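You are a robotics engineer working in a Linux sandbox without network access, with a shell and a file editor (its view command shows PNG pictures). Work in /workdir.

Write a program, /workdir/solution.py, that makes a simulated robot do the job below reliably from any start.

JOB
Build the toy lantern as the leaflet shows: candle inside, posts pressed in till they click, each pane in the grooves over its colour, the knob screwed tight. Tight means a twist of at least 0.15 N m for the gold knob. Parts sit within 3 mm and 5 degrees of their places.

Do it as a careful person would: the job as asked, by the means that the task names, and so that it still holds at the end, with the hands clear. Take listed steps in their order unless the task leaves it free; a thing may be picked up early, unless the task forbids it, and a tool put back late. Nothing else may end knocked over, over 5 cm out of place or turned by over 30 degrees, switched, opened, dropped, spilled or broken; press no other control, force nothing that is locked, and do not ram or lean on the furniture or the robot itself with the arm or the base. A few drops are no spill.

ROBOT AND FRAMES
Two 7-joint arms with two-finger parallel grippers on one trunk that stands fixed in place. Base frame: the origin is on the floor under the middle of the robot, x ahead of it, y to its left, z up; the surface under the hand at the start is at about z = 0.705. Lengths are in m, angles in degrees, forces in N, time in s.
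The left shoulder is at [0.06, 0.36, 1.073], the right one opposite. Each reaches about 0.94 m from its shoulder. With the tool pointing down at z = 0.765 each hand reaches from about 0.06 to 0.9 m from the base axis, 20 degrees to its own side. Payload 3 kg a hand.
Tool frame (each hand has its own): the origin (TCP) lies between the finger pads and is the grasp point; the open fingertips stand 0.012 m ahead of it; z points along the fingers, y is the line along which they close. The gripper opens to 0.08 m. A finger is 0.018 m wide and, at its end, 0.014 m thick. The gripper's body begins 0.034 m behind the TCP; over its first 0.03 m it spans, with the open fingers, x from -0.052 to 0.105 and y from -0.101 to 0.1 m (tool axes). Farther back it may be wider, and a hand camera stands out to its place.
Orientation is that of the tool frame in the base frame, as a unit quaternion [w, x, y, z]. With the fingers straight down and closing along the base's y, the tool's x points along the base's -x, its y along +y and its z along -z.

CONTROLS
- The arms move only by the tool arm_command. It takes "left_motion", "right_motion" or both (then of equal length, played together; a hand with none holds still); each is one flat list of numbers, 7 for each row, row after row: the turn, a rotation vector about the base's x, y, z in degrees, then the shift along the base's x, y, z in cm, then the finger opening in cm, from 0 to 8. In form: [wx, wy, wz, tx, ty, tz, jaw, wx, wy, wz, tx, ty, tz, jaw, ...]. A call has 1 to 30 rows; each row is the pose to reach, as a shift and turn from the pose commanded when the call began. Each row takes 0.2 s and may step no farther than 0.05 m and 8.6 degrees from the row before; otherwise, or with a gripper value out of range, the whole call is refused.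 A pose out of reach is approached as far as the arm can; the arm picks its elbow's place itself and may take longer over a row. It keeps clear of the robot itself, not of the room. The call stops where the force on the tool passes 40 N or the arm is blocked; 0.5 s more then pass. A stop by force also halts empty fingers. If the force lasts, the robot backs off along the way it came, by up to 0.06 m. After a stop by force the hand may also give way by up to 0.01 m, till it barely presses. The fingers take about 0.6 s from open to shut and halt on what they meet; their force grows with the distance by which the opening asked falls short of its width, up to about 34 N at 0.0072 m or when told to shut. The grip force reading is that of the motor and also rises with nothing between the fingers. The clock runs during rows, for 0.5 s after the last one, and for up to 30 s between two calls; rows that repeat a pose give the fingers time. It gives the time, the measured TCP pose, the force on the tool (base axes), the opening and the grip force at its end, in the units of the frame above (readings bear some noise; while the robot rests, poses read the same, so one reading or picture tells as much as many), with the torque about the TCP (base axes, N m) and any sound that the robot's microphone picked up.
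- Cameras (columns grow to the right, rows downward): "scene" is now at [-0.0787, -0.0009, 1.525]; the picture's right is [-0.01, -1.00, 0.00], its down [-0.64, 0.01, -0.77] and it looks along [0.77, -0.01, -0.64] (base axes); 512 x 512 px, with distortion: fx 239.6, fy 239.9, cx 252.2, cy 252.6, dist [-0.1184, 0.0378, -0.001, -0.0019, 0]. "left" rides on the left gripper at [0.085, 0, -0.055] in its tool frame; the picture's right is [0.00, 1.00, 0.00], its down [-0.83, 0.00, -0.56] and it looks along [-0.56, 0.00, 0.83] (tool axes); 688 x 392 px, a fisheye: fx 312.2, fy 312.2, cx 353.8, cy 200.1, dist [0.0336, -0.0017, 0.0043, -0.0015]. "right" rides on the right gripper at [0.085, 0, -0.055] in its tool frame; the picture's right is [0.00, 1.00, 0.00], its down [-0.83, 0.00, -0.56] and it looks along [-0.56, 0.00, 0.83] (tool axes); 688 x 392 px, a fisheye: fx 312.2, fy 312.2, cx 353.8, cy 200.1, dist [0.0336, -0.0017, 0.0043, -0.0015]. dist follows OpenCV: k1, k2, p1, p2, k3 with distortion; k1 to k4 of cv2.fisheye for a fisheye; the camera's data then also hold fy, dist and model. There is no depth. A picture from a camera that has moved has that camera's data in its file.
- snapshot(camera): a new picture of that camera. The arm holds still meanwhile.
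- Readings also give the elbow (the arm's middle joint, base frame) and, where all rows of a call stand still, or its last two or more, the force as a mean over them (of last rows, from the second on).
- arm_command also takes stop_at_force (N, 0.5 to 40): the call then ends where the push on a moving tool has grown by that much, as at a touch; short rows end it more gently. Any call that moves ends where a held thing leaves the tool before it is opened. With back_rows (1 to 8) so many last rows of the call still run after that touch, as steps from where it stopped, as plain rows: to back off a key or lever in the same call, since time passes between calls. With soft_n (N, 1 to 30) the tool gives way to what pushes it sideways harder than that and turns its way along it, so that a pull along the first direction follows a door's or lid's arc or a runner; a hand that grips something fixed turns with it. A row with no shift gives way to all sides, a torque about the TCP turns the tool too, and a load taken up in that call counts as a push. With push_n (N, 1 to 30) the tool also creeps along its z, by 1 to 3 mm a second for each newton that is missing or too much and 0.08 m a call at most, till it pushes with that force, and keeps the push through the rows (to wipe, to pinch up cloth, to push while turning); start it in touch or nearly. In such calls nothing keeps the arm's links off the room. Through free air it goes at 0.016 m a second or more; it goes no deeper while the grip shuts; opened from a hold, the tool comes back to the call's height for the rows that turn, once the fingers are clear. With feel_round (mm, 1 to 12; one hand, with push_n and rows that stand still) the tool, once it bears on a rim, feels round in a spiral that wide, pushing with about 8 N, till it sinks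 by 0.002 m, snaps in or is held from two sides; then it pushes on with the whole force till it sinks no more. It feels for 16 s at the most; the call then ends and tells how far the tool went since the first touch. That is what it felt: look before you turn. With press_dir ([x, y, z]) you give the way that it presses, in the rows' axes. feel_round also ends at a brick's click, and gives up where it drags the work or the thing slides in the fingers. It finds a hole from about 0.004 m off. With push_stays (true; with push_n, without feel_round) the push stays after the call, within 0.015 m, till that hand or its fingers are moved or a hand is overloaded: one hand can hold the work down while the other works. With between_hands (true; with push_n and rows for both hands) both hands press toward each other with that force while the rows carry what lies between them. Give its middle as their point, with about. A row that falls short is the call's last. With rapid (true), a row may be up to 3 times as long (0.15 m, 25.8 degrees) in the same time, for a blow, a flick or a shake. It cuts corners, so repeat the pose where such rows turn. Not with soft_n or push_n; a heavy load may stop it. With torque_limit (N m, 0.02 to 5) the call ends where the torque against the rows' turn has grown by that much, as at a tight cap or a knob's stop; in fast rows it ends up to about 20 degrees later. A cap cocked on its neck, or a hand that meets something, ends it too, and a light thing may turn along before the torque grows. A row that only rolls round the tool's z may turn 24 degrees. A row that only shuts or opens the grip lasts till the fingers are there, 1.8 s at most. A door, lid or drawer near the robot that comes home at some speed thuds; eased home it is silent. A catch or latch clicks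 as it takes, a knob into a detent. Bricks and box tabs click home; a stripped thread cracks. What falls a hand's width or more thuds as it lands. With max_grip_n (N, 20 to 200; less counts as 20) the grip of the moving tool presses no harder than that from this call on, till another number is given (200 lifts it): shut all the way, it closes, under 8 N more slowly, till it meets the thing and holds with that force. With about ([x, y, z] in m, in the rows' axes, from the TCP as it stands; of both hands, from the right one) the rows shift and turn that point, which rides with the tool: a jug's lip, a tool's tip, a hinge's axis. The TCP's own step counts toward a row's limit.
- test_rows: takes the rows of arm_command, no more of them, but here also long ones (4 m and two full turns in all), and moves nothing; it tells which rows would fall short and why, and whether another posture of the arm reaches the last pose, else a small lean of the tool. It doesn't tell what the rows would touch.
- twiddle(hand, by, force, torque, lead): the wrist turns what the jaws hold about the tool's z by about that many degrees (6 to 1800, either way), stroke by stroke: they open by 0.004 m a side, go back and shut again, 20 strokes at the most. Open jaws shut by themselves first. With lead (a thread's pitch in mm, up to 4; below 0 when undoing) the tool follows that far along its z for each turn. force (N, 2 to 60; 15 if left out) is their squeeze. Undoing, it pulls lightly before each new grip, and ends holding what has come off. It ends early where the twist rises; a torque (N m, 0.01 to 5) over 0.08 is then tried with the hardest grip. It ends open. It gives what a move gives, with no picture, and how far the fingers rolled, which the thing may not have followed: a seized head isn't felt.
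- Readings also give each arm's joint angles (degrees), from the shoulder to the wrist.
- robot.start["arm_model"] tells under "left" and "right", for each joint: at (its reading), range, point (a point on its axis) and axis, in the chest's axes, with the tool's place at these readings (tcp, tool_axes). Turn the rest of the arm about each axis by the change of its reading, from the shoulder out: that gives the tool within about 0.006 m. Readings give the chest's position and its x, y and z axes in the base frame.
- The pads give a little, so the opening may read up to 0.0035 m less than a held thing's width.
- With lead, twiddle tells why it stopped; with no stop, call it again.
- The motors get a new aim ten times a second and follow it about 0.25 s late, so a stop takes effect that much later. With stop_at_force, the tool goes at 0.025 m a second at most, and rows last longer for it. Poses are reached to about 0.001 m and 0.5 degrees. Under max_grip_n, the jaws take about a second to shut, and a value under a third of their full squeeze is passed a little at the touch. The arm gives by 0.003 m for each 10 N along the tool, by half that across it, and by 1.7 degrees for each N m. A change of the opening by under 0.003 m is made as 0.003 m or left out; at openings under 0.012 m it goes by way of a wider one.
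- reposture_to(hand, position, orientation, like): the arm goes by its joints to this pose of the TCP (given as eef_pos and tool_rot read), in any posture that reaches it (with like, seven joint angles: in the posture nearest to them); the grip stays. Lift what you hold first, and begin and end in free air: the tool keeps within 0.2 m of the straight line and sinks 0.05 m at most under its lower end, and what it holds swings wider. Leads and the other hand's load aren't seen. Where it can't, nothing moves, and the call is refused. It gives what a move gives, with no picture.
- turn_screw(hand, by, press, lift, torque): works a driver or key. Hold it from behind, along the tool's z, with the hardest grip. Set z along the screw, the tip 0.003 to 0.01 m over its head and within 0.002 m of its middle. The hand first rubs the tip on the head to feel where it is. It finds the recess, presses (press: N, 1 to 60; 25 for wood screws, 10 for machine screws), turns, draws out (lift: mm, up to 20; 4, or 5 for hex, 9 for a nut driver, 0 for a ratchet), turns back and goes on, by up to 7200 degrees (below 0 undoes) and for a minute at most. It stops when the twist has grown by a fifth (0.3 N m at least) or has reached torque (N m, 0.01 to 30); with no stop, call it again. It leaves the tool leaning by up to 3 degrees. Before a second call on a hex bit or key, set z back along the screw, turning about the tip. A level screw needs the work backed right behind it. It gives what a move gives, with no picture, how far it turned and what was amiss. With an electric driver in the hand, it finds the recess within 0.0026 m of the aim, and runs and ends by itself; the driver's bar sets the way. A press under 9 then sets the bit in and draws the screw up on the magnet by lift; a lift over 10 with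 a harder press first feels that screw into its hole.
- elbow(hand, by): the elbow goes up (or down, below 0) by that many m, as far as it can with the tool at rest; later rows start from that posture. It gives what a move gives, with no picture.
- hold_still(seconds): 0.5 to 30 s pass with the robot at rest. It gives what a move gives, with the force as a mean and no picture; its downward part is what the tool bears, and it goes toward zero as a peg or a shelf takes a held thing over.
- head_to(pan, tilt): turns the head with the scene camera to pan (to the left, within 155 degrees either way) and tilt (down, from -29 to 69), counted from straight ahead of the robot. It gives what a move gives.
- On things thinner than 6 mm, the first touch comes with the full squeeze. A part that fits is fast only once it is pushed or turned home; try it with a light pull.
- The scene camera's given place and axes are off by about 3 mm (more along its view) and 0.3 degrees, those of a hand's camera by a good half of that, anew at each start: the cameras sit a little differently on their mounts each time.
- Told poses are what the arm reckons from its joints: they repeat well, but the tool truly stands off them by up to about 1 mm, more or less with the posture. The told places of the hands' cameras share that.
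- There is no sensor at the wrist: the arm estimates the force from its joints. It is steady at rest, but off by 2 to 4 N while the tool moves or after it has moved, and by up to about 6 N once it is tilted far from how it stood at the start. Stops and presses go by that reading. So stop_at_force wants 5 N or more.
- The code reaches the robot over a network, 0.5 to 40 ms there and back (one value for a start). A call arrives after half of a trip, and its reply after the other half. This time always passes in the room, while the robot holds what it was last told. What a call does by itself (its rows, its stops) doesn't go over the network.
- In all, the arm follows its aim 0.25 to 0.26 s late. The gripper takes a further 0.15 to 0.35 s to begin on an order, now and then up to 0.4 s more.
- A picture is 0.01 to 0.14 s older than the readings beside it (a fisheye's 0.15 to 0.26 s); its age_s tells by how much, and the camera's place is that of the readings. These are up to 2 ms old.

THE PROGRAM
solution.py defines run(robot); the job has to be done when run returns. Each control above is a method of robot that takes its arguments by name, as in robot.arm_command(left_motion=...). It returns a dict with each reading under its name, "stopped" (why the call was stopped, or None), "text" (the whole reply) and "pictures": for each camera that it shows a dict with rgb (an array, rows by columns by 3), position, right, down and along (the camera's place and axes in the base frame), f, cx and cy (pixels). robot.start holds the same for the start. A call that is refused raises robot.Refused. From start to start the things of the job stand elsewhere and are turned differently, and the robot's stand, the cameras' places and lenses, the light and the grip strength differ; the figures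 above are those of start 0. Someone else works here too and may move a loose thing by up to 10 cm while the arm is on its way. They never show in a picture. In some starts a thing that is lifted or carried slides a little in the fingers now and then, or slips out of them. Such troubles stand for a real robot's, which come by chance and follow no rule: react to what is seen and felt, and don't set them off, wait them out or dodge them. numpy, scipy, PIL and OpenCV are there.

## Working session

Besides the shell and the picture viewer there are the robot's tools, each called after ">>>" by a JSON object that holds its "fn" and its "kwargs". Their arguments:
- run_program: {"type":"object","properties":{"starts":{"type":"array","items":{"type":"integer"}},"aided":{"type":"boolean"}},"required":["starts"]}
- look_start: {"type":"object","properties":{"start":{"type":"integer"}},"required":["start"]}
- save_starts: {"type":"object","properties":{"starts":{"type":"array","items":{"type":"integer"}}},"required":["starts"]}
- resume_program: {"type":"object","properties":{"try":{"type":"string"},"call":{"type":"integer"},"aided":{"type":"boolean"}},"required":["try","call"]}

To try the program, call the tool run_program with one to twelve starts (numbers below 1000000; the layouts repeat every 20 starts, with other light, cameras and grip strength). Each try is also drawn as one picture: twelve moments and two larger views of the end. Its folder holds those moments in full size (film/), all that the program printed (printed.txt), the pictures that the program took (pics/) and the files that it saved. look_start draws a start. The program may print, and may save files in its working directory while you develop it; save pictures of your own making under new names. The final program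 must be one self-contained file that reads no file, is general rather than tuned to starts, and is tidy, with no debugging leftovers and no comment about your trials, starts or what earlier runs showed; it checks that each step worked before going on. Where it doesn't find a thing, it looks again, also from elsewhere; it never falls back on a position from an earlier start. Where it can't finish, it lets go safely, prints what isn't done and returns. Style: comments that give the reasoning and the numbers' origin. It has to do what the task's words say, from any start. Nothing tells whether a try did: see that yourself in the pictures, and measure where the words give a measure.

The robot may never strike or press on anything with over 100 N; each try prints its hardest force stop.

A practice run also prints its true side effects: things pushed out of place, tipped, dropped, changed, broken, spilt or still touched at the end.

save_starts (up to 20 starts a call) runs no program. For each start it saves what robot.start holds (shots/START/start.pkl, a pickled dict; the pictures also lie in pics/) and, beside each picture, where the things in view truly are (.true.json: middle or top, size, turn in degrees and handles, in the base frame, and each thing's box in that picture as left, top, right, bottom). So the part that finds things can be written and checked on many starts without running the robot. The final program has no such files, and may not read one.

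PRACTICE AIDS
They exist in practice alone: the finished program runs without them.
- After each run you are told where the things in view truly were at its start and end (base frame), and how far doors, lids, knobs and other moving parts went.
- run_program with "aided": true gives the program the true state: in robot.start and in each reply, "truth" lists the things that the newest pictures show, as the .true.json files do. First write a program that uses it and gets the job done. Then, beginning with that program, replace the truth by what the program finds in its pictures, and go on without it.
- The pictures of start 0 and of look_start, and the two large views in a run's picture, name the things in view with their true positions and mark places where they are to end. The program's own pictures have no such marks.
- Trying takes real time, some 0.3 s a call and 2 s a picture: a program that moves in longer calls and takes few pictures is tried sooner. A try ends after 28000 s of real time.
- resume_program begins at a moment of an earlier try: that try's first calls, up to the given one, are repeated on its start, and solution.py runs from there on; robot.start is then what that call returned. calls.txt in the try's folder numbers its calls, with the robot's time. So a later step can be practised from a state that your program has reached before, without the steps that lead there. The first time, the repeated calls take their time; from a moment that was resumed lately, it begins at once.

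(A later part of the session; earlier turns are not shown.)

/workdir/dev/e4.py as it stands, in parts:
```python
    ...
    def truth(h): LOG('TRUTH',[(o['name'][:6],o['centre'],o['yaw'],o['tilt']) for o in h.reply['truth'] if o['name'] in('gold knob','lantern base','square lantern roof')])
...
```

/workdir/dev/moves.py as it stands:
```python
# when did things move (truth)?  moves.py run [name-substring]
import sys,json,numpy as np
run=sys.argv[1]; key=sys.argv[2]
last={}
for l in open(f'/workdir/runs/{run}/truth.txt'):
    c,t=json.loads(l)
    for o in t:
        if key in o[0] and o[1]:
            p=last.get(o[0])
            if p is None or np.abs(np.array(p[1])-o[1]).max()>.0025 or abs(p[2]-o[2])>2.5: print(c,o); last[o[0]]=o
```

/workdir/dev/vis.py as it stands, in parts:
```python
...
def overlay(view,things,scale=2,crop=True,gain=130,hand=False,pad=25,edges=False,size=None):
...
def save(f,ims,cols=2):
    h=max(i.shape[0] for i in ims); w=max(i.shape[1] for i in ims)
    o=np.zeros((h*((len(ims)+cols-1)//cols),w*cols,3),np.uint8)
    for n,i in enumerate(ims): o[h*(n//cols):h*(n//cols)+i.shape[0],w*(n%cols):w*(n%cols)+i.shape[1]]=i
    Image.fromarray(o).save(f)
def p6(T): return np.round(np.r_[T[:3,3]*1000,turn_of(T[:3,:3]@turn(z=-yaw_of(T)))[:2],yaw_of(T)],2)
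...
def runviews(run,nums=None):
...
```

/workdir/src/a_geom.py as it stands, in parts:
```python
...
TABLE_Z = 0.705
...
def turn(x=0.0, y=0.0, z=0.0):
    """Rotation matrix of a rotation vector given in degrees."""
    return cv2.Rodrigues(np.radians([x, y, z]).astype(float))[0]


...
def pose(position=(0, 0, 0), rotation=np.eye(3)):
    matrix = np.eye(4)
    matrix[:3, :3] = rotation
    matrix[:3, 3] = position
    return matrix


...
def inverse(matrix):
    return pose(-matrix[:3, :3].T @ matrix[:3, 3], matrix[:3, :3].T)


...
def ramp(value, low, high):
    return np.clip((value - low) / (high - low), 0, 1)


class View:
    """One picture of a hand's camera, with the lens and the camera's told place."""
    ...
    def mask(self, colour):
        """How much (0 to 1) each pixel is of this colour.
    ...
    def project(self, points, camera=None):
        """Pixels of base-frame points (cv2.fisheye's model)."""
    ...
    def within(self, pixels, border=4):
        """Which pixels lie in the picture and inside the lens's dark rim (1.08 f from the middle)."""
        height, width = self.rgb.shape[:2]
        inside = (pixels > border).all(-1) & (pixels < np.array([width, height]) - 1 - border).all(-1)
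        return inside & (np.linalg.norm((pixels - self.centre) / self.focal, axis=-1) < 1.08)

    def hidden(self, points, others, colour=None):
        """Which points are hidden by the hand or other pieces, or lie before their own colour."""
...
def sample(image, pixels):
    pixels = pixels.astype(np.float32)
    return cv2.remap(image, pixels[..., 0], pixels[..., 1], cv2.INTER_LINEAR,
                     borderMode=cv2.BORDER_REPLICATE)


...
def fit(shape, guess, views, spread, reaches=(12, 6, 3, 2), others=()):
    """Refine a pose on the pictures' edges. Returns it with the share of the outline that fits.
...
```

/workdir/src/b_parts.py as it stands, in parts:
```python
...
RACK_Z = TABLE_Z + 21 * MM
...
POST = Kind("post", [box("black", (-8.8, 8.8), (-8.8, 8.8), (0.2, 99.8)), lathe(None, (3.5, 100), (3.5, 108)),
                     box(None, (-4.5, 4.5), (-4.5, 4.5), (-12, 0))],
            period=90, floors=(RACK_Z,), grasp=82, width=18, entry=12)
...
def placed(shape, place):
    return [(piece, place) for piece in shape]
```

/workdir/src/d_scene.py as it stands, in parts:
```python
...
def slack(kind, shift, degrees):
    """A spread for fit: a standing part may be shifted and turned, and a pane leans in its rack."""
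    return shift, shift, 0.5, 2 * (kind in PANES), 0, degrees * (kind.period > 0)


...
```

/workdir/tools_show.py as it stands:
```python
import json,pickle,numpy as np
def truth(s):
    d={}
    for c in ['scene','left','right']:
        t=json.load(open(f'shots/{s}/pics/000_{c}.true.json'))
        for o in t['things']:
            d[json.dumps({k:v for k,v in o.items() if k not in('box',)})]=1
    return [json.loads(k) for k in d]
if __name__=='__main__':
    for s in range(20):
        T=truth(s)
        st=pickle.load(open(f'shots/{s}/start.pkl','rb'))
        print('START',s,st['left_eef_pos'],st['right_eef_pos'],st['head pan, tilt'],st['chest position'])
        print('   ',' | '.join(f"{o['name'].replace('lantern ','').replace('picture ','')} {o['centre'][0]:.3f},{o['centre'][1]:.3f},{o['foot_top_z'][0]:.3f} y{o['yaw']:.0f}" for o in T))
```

```bash
cd /workdir && python3 dev/brief.py 022_start101 022_start103 022_start116; awk '/> build_in post/{n++} n==2' runs/022_start101/log.txt | cut -c1-220 | head -24;  awk '/> build_in candle/{n++} n==1' runs/022_start116/log.txt | cut -c1-220 | head -14; awk '/> build_in post/{n++} n==2' runs/022_start103/log.txt | cut -c1-220 | head -24
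```

```text
== 022_start101
candle       0.97 0.98 | [0,0,-2]0 | 0.5
post         0.73 0.74 | [3,-1,34]3 [3,1,34]2 | -0.3, FEEL
post         0.78 0.72 | [-1,0,34]1 | PUTBACK, REACH
== 022_start103
candle       0.99 0.98 | [-1,0,-2]0 | 0.4
post         0.71 0.69 | [4,0,33]2 [1,0,34]7 [-5,0,33]1 [-5,0,34]9 [-5,0,33]1 | -0.4, SURVEY, heard: thud, thud, thud, thud
post         0.00 0.40 0.38 0.39 0.43 |  | sight False, sight False, sight False, sight False, sight False, SURVEY
== 022_start116
candle       0.99 0.94 | [-1,0,-1]0 | SURVEY, SLIP, heard: thud
> build_in post 
> fetch post
> sight left post 
    c72 t122 l [704.7 109.2 867.2 -0.1 -0.1 -55.0] F 0.7 -2.2 -0.2 Tz 0.12 w 36.0   
   refine post [25] [699.8 105.9 726.1 0.0 0.0 17.7] d [-2.5 5.3 -0.0 0.0 0.0 -72.3] 0.78
   fit sight [25] [699.8 105.9 726.1 0.0 0.0 17.6] d [0.0 -0.0 0.0 0.0 0.0 -0.1] 0.76
    c74 t127 l [700.4 106.6 861.5 -0.1 -0.4 -162.3] F 0.4 -0.6 -0.4 Tz 0.24 w 36.0   
   refine post [25, 26] [700.9 104.0 725.5 0.0 0.0 14.1] d [0.5 -2.2 -0.6 0.0 0.0 -3.6] 0.72
   fit sight [26] [700.9 104.0 725.4 0.0 0.0 13.7] d [-0.1 0.0 -0.1 0.0 0.0 -0.4] 0.69
< sight True 
> pick left post 
    c76 t128 l [701.4 104.0 856.6 -0.0 0.2 -165.7] F 0.4 1.3 0.8 Tz 0.26 w 36.0   
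    c77 t130 l [701.3 104.2 807.4 -0.0 0.2 -165.6] F -0.7 1.6 0.5 Tz 0.16 w 36.0   
    c78 t132 l [701.4 104.2 807.5 0.5 0.1 -165.8] F 0.9 -0.3 -0.9 Tz 0.11 w 18.1   
    c79 t133 l [700.9 103.9 830.8 0.5 0.1 -165.8] F 0.1 0.8 -2.0 Tz 0.02 w 18.1   T[-1, 0, 34] tilt 1
< pick True 
> aim left 
    c80 t136 l [709.8 -41.1 961.0 0.2 0.3 -94.9] F -0.3 0.4 -2.6 Tz 0.01 w 18.0   T[0, 0, 34] tilt 1
    c81 t138 l [713.0 -102.1 961.6 0.0 0.3 -63.4] F 0.7 -0.6 -1.1 Tz 0.18 w 18.0  ['left hand out of reach, approached as far as the arm can: row 4 (row 4: the arm is stretched; short by 0.003 m and 1.0 degrees)'] T[-1, 
    c82 t138 l [711.5 -104.6 961.5 -0.1 0.3 -62.3] F -0.7 -0.7 -2.5 Tz 0.19 w 18.0  ['left hand out of reach, approached as far as the arm can: row 1 (row 1: the arm is stretched; short by 0.012 m and 5.0 degrees)'] T[-1
    c83 t139 l [711.4 -105.9 961.0 -0.2 0.3 -57.9] F 1.0 0.3 -0.8 Tz 0.03 w 18.0  ['left hand out of reach, approached as far as the arm can: row 1 (row 1: the arm is stretched; short by 0.003 m and 3.0 degrees)'] T[0, 0
    c84 t140 l [709.9 -110.2 960.4 -0.4 -0.1 -50.1] F -1.5 -0.8 -1.3 Tz 0.09 w 18.0  ['left hand out of reach, approached as far as the arm can: row 2 (row 2: the arm is stretched; short by 0.007 m and 8.0 degrees)'] T[0
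    c85 t142 l [709.5 -111.6 961.4 -0.6 -0.1 -51.5] F 0.6 -0.2 0.5 Tz -0.03 w 18.0  ['left hand out of reach, approached as far as the arm can: row 1 (row 1: the arm is stretched; short by 0.008 m and 6.0 degrees)'] T[0,
    c86 t142 l [709.1 -112.4 961.3 -0.5 -0.3 -52.8] F 1.0 0.2 -1.0 Tz 0.01 w 18.0  ['left hand out of reach, approached as far as the arm can: row 1 (row 1: the arm is stretched; short by 0.009 m and 6.0 degrees)'] T[0, 
> build_in candle 
> fetch candle
> sight left candle 
    c31 t58 l [425.1 419.6 864.4 0.2 -0.3 -64.8] F 0.4 -3.7 0.8 Tz -0.1 w 53.9   
   refine candle [15] [426.8 419.4 710.0 0.0 0.0 0.0] d [0.7 -0.4 -0.3 0.0 0.0 0.0] 0.99
   fit sight [15] [426.8 419.4 710.0 0.0 0.0 0.0] d [-0.0 0.0 0.0 0.0 0.0 0.0] 0.99
    c33 t61 l [426.0 419.1 785.1 0.3 0.3 -30.3] F -1.1 -2.1 1.6 Tz -0.1 w 53.9   
   refine candle [15, 16] [426.7 419.8 710.7 0.0 0.0 0.0] d [-0.1 0.4 0.7 0.0 0.0 0.0] 0.94
   fit sight [16] [426.6 419.9 710.9 0.0 0.0 0.0] d [-0.1 0.1 0.2 0.0 0.0 0.0] 0.92
< sight True 
> pick left candle 
    c35 t62 l [426.4 418.6 780.1 -0.2 0.3 -30.2] F -1.9 -2.4 1.6 Tz -0.18 w 53.9   
    c36 t65 l [426.6 420.5 733.1 -0.2 -0.3 -30.3] F -0.5 -1.8 -0.9 Tz -0.07 w 53.9   
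    c37 t66 l [426.6 420.5 733.1 -0.2 -0.3 -30.3] F -0.4 -1.6 -0.8 Tz -0.07 w 35.2   
> build_in post 
> fetch post
> sight left post 
    c81 t138 l [505.4 310.1 868.0 -0.2 -0.1 -55.3] F 1.1 1.1 -1.3 Tz 0.11 w 36.0   
   refine post [30] [504.9 310.4 726.0 0.0 0.0 -90.0] d [0.0 0.0 -0.0 0.0 0.0 -0.0] 0.00
   fit sight [30] [504.9 310.4 726.0 0.0 0.0 -90.0] d [0.0 0.0 0.0 0.0 0.0 -0.0] 0.00
< sight False 
> survey 
    c83 t140 l [459.8 418.9 1020.4 -0.2 14.9 -0.0] F -0.1 0.7 -1.0 Tz 0.19 w 36.0   
    c84 t143 r [460.1 -120.1 1020.3 0.1 14.9 0.0] F 2.0 -0.9 -1.2 Tz 0.04 w 79.9   
    c86 t145 r [660.3 -120.1 1020.0 0.1 14.9 0.0] F 0.6 -2.6 -1.9 Tz 0.13 w 79.9   
    c88 t148 r [660.8 -419.4 1020.8 -0.2 14.9 -0.1] F -0.2 -0.1 -0.6 Tz 0.21 w 79.9   
    c90 t150 r [460.9 -419.6 1019.8 -0.2 14.9 -0.1] F 0.7 -1.7 -1.3 Tz 0.27 w 79.9   
    c92 t153 l [460.3 120.4 1019.6 0.1 15.3 0.1] F 1.5 0.3 0.2 Tz 0.09 w 79.9   
    c94 t156 l [660.4 119.8 1020.4 0.2 14.9 0.1] F -0.2 1.7 0.5 Tz 0.09 w 79.9   
    c96 t158 l [660.5 419.4 1020.6 0.1 14.9 -0.1] F -0.9 1.3 -0.2 Tz 0.24 w 79.9   
    c98 t161 l [460.3 419.0 1020.2 0.0 15.2 -0.1] F 0.5 0.9 -0.5 Tz 0.18 w 79.9   
> find_lantern 
< find_lantern True [502.8 66.4 727.8 0.0 0.0 5.0]
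> find_parts 
< find_parts  post[380.8 477.3 726.1 0.0 0.0 -2.5] yellow pane[471.3 -162.4 710.1 0.0 2.7 89.9] red pane[529.3 -161.5 709.6 -0.0 2.3 90.2] red pane[409.2 -204.7 710.0 -0.0 4.1 90.1] yellow pane[348.8 -192.4 710.0 -0.0 4.
> sight left post 
    c100 t174 l [381.3 477.3 866.1 0.2 0.2 -37.4] F 0.2 1.4 -0.7 Tz 0.24 w 35.6   
   refine post [39] [384.6 466.7 726.1 0.0 0.0 -27.3] d [4.4 -10.5 -0.0 0.0 0.0 -24.8] 0.40
```

```bash
cd /workdir && awk '/> build_in candle/{n++} n==1' runs/022_start116/log.txt | cut -c1-220 | sed -n 14,20p; python3 dev/moves.py 022_start116 candle; awk '/> build_in post/{n++} n==1' runs/022_start103/log.txt | cut -c1-200 | head -22; cat > dev/t14.py <<'E'
exec(open('/workdir/dev/vis.py').read())
ims=[]
for run,n,p in (('022_start101',21,pose([.705,.05,.726],turn(z=0))),('022_start103',20,pose([.505,.25,.726],turn(z=0)))):
    V=runviews(run,[n-1,n,n+1]);
    ref=[l for l in open(f'/workdir/runs/{run}/log.txt') if 'refine post' in l][0]; n=int(ref.split('[')[1].split(']')[0]); v=runviews(run,[n])[n]
    r=fit(POST.shape,p,[v],slack(POST,8,12)); print(p6(r[0]),r[1])
    ims.append(overlay(v,[(POST.shape,p)],size=480,pad=20,gain=230))
    w=View.__new__(View); w.__dict__=dict(v.__dict__); w.rgb=np.dstack([v.mask('black')]*3)
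    ims.append(overlay(w,[(POST.shape,r[0])],size=480,pad=20,gain=200))
save('/tmp/a.png',ims,4)
E
python3 dev/t14.py
```

```text
    c37 t66 l [426.6 420.5 733.1 -0.2 -0.3 -30.3] F -0.4 -1.6 -0.8 Tz -0.07 w 35.2   
    c38 t68 l [426.2 420.4 756.0 -0.3 -0.2 -30.3] F 0.7 -2.4 -0.5 Tz -0.12 w 35.2   T[-1, 0, -1] tilt 0
< pick True 
> aim left 
    c39 t69 l [437.8 349.9 887.6 0.3 -0.6 -28.4] F -0.7 -1.1 0.1 Tz -0.03 w 4.2 row 6 (left hand): the held thing left the tool ['heard: thud'] 
> fetch candle
> survey 
-1 ['toy candle', [0.427, 0.42, 0.734], -61.0, 0]
38 ['toy candle', [0.427, 0.42, 0.757], -61.0, 0]
39 ['toy candle', [0.434, 0.46, 0.734], -7.0, 89]
40 ['toy candle', [0.436, 0.472, 0.728], -7.0, 91]
> build_in post 
> fetch post
> sight left post 
    c50 t88 l [505.2 249.6 864.7 0.1 0.1 -55.1] F -1.0 0.7 -1.4 Tz 0.06 w 36.3   
   refine post [20] [507.4 248.8 726.0 0.0 0.0 -72.1] d [1.4 2.6 -0.0 0.0 0.0 17.9] 0.71
   fit sight [20] [507.4 248.8 726.0 0.0 0.0 -72.1] d [0.0 0.0 -0.0 0.0 0.0 0.0] 0.72
    c52 t90 l [507.8 248.6 861.2 0.0 -0.2 -72.0] F 0.2 -1.1 2.2 Tz 0.25 w 36.3   
   refine post [20, 21] [508.4 247.6 725.7 0.0 0.0 -74.0] d [1.5 0.5 -0.3 0.0 0.0 -1.9] 0.69
   fit sight [21] [508.5 247.3 725.5 0.0 0.0 -74.1] d [0.3 0.0 -0.2 0.0 0.0 -0.1] 0.68
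< sight True 
> pick left post 
    c54 t92 l [508.6 247.5 856.4 0.0 0.0 -74.3] F -0.2 -0.7 1.8 Tz 0.11 w 36.3   
    c55 t94 l [508.1 247.0 807.5 0.0 0.0 -73.7] F 0.9 1.4 -0.7 Tz 0.2 w 36.3   
    c56 t95 l [508.2 246.8 807.5 0.3 -0.2 -74.3] F 0.9 0.3 0.3 Tz -0.16 w 18.5   
    c57 t97 l [508.5 247.2 831.1 -0.3 -0.0 -73.9] F 0.0 0.3 -4.5 Tz -0.03 w 18.2   T[4, 0, 33] tilt 2
< pick True 
> aim left 
    c58 t101 l [466.0 21.9 957.8 0.4 0.6 4.4] F -1.5 1.4 -3.9 Tz 0.09 w 18.2   T[1, 0, 34] tilt 7
   fit see_grip [22] [465.4 23.2 875.7 0.0 0.2 4.2] d [0.9 0.3 -0.0 -0.2 -0.2 -0.2] 0.60
   fit see_grip [22] [470.9 23.9 876.9 0.9 -6.9 4.4] d [6.4 0.6 1.3 0.2 -7.4 -0.0] 0.74
   fit see_lantern [22] [503.4 67.5 729.0 0.0 0.0 4.8] d [0.0 0.0 0.0 0.0 0.0 0.0] 0.00
> find_lantern
[706.3   48.13 725.96   0.     0.    17.96] 0.7156862745098039
[507.44 248.81 725.99   0.     0.    17.79] 0.7156862745098039
```

View /tmp/a.png

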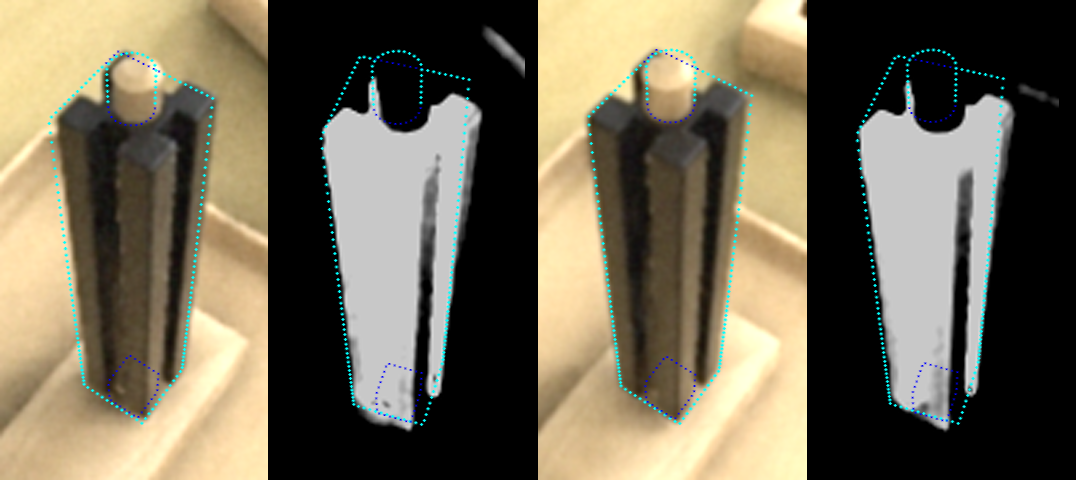

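```bash
cd /workdir && cat > dev/t16.py <<'E'
exec(open('/workdir/dev/vis.py').read())
import re
def postcases(run):
    out=[];T={}
    for l in open(f'/workdir/runs/{run}/truth.txt'):
        c,t=json.loads(l); T[c]=t
    c=0
    for l in open(f'/workdir/runs/{run}/log.txt'):
        m=re.match(r'\s+c(\d+) ',l)
        if m: c=int(m[1])
        m=re.match(r'\s+refine post \[(?:\d+, )?(\d+)\] \[(\S+) (\S+)',l)
        if m:
            p=np.array([float(m[2]),float(m[3])])/1000
            P=[o for o in T[c] if o[0]=='lantern post' and o[1]]
            o=min(P,key=lambda o:np.linalg.norm(o[1][:2]-p))
            if o[3]==0 and abs(o[1][2]-.774)<.002 and np.linalg.norm(o[1][:2]-p)<.01:
                out.append((int(m[1]),pose([*o[1][:2],RACK_Z],turn(z=o[2])),sum([placed(POST.shape,pose([*q[1][:2],RACK_Z],turn(z=q[2]))) for q in P if q is not o],[])))
    return out
C=[]
for run in [os.path.basename(d) for d in sorted(glob.glob('/workdir/runs/02[02]_*'))]:
    cs=postcases(run); V=runviews(run,[n for n,_,_ in cs]) if cs else {}
    C+=[(run,V[n],p,o) for n,p,o in cs]
def wood(v):
    steps = np.linspace(-0.25, 0.25, 41)
    points = np.dstack(np.meshgrid(v.eye[0] + steps, v.eye[1] + steps, [TABLE_Z])).reshape(-1, 3)
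    pixels = v.project(points); return np.median(sample(np.log(v.rgb).max(2),pixels[None])[0][v.within(pixels)&~v.hidden(points,())])
for name,f in [('old',lambda L,w:ramp(L,-.75,-1.15)),('abs-.3..-.9',lambda L,w:ramp(L,-.3,-.9)),('rel-.3..-.9',lambda L,w:ramp(L-w,-.3,-.9)),('rel-.4..-1',lambda L,w:ramp(L-w,-.4,-1)),('rel-.2..-1.2',lambda L,w:ramp(L-w,-.2,-1.2)),('rel-.5..-.9',lambda L,w:ramp(L-w,-.5,-.9))]:
    E=[]
    for run,v,p,o in C:
        logs=np.log(cv2.GaussianBlur(v.rgb,(0,0),.7)); rg,gb=logs[...,0]-logs[...,1],logs[...,1]-logs[...,2]
        v.masks['black']=(f(logs.max(2),wood(v))*ramp(np.hypot(rg,gb),1,.75)).astype(np.float32)
        for d in ((0,0,0),(.002,-.002,12),(-.002,.002,-12)):
            r=fit(POST.shape,p@pose([d[0],d[1],0],turn(z=d[2])),[v],slack(POST,8,12),others=o)
            e=p6(inverse(p)@r[0]); E.append((np.hypot(*e[:2]),abs(e[5]),r[1]))
    E=np.array(E); print(name,len(C),'pos',np.percentile(E[:,0],[50,90,100]).round(1),'yaw',np.percentile(E[:,1],[50,90,100]).round(1),'n>4',(E[:,1]>4).sum(),'share',np.percentile(E[:,2],[0,10,50]).round(2))
E
python3 dev/t16.py
```

```text
old 33 pos [0.6 1.8 2.7] yaw [ 0.5  9.1 37.1] n>4 13 share [0.6  0.71 0.86]
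abs-.3..-.9 33 pos [0.6 1.4 2.6] yaw [ 0.3  1.6 29.6] n>4 4 share [0.66 0.86 0.92]
rel-.3..-.9 33 pos [0.6 1.8 2.3] yaw [ 0.4  3.  29. ] n>4 7 share [0.66 0.84 0.9 ]
rel-.4..-1 33 pos [0.6 1.8 2.3] yaw [ 0.4  2.6 28.9] n>4 7 share [0.66 0.86 0.91]
rel-.2..-1.2 33 pos [0.6 1.8 2.4] yaw [ 0.4  2.6 29.2] n>4 7 share [0.66 0.86 0.92]
rel-.5..-.9 33 pos [0.6 1.8 2.3] yaw [ 0.3  2.7 29. ] n>4 7 share [0.65 0.86 0.91]
```

```bash
cd /workdir && sed -i "s/^for name,f in .*/for name,f in [('a-.3..-.9',lambda L,w:ramp(L,-.3,-.9)),('a-.4..-1',lambda L,w:ramp(L,-.4,-1)),('a-.2..-1.1',lambda L,w:ramp(L,-.2,-1.1)),('a-.5..-1',lambda L,w:ramp(L,-.5,-1))]:/" dev/t16.py && sed -i "s/            e=p6(inverse(p)@r\[0\]); E.append((np.hypot(\*e\[:2\]),abs(e\[5\]),r\[1\]))/&\n            if abs(e[5])>4: print('   ',run,d,e[[0,1,5]],round(r[1],2))/" dev/t16.py && python3 dev/t16.py; cat dev/t8.py
```

```text
    022_start101 (-0.002, 0.002, -12) [ -2.12  -1.46 -29.59] 0.66
    022_start101 (0, 0, 0) [-0.79 -0.96  9.  ] 0.76
    022_start101 (0.002, -0.002, 12) [-0.83 -0.98  9.2 ] 0.77
    022_start101 (-0.002, 0.002, -12) [-0.72 -0.92  8.9 ] 0.75
a-.3..-.9 33 pos [0.6 1.4 2.6] yaw [ 0.3  1.6 29.6] n>4 4 share [0.66 0.86 0.92]
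    022_start101 (-0.002, 0.002, -12) [ -1.81  -1.27 -28.74] 0.66
    022_start101 (0, 0, 0) [-0.93 -1.02  9.28] 0.79
    022_start101 (0.002, -0.002, 12) [-0.86 -0.98  9.19] 0.77
    022_start101 (-0.002, 0.002, -12) [-0.86 -0.98  9.06] 0.79
a-.4..-1 33 pos [0.6 1.5 2.2] yaw [ 0.4  1.6 28.7] n>4 4 share [0.66 0.86 0.93]
    022_start101 (-0.002, 0.002, -12) [ -2.    -1.39 -29.23] 0.67
    022_start101 (0, 0, 0) [-0.78 -0.95  8.99] 0.78
    022_start101 (0.002, -0.002, 12) [-0.79 -0.95  9.12] 0.78
    022_start101 (-0.002, 0.002, -12) [-0.79 -0.95  8.99] 0.79
a-.2..-1.1 33 pos [0.6 1.4 2.4] yaw [ 0.3  1.6 29.2] n>4 4 share [0.67 0.86 0.93]
    022_start101 (-0.002, 0.002, -12) [ -1.27   0.95 -39.5 ] 0.62
    022_start101 (0, 0, 0) [0.78 0.25 7.78] 0.78
    022_start101 (0, 0, 0) [-0.82 -0.96  9.09] 0.77
    022_start101 (0.002, -0.002, 12) [-0.93 -1.02  9.29] 0.79
    022_start101 (-0.002, 0.002, -12) [-0.86 -0.99  9.09] 0.78
a-.5..-1 33 pos [0.6 1.4 1.9] yaw [ 0.4  1.7 39.5] n>4 5 share [0.62 0.8  0.92]
import sys,time
sys.path.insert(0,'/workdir/dev'); sys.path.insert(0,'/workdir')
from vis import *
import vis
from tools_show import truth
N={'candle':'toy candle','post':'lantern post','red pane':'red picture pane','yellow pane':'yellow picture pane','square roof':'square lantern roof','bead':'green lantern bead','round roof':'round lantern roof','knob':'gold knob'}
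_f=vis.find; SH=[]
def f2(kind,views,count,**k):
    r=_f(kind,views,count+1,**k); SH.append(kind.name[:4]+':'+','.join(f'{s:.2f}' for p,s in r[:count])+(f' X{r[count][1]:.2f}' if len(r)>count else '')); return r[:count]
vis.find=f2; vis.FITS=0.3
for d in sorted(glob.glob('/workdir/runs/01[56]_*')):
    st=int(d.split('start')[1]); T=truth(st%20)
    if len(sys.argv)>1 and str(st) not in sys.argv[1:]: continue
    V=list(runviews(d).values()); SH.clear()
    S=Scene(); t0=time.time(); ok=S.find_lantern(V); S.find_parts(V)
    b=[o for o in T if o['name']=='lantern base'][0]
    out=[f"base {np.linalg.norm(S.base[:2,3]-b['centre'][:2])*1000:.0f}/{wrap(yaw_of(S.base)-b['yaw'],180):.0f}"]
    for p in S.loose:
        tr=np.array([[*o['centre'][:2],o['foot_top_z'][0]] for o in T if o['name']==N[p.kind.name]]).reshape(-1,3)
        if not len(tr): out.append(p.kind.name[:4]+' ?'); continue
        e=np.linalg.norm(tr[:,:2]-p.place[:2,3],axis=1); k=e.argmin()
        out.append(f"{p.kind.name[:4]} {e[k]*1000:.0f}"+(f"z{(p.place[2,3]-tr[k,2])*1000:.0f}" if p.kind is not POST and abs(p.place[2,3]-tr[k,2])>.002 else ''))
    print(st,f'{time.time()-t0:.0f}s',len(S.loose),len(S.trays),' '.join(out)); print('    ',' '.join(SH))
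```

```bash
cd /workdir && python3 - <<'E'
import sys; sys.path.insert(0,'/workdir')
import numpy as np
from tools_show import truth
for s in range(20):
    t=truth(s)
    t=list(t.values()) if isinstance(t,dict) else t
    g=lambda k:[np.array(o['centre'][:2]) for o in t if k in o['name'] and 'tray' not in o['name'] and o.get('centre')]
    L=lambda c:np.hypot(c[0]-.06,c[1]-.36); R=lambda c:np.hypot(c[0]-.06,c[1]+.36)
    f=lambda k:' '.join(f'{L(c)*100:.0f}/{R(c)*100:.0f}' for c in g(k))
    print(s,'base',f('lantern base'),'| knob',f('gold knob'),'| candle',f('candle'),'| bead',f('lantern bead'),'| rr',f('round lantern'),'| sq',f('square lantern'))
E
```

```text
0 base 67/73 | knob 45/85 | candle 60/61 | bead 52/94 | rr 87/60 | sq 81/48
1 base 81/68 | knob 63/70 | candle 61/54 | bead 68/53 | rr 106/66 | sq 101/54
2 base 67/59 | knob 49/78 | candle 66/43 | bead 42/55 | rr 101/57 | sq 91/43
3 base 53/62 | knob 26/63 | candle 47/101 | bead 31/93 | rr 80/46 | sq 74/33
4 base 72/69 | knob 54/54 | candle 52/88 | bead 46/93 | rr 96/62 | sq 90/48
5 base 71/56 | knob 40/59 | candle 35/69 | bead 56/48 | rr 95/55 | sq 92/43
6 base 67/69 | knob 54/93 | candle 55/56 | bead 46/100 | rr 90/61 | sq 81/48
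7 base 64/54 | knob 48/47 | candle 40/69 | bead 39/61 | rr 63/34 | sq 89/39
8 base 68/63 | knob 49/92 | candle 46/81 | bead 56/50 | rr 94/56 | sq 87/43
9 base 55/58 | knob 35/71 | candle 42/53 | bead 33/62 | rr 90/49 | sq 79/37
10 base 68/70 | knob 42/84 | candle 49/98 | bead 55/100 | rr 93/62 | sq 86/47
11 base 71/62 | knob 34/70 | candle 64/46 | bead 49/82 | rr 98/57 | sq 92/43
12 base 73/71 | knob 49/75 | candle 59/77 | bead 65/59 | rr 101/66 | sq 92/53
13 base 74/73 | knob 57/57 | candle 45/68 | bead 59/82 | rr 97/66 | sq 88/52
14 base 73/61 | knob 49/78 | candle 61/50 | bead 40/68 | rr 98/57 | sq 92/43
15 base 65/51 | knob 39/65 | candle 57/37 | bead 31/79 | rr 95/52 | sq 89/39
16 base 54/59 | knob 40/51 | candle 37/86 | bead 28/84 | rr 81/45 | sq 74/33
17 base 69/62 | knob 37/76 | candle 51/70 | bead 44/60 | rr 91/56 | sq 86/42
18 base 72/62 | knob 41/68 | candle 49/68 | bead 69/49 | rr 98/60 | sq 94/48
19 base 79/72 | knob 50/71 | candle 67/61 | bead 57/88 | rr 100/66 | sq 91/52
```

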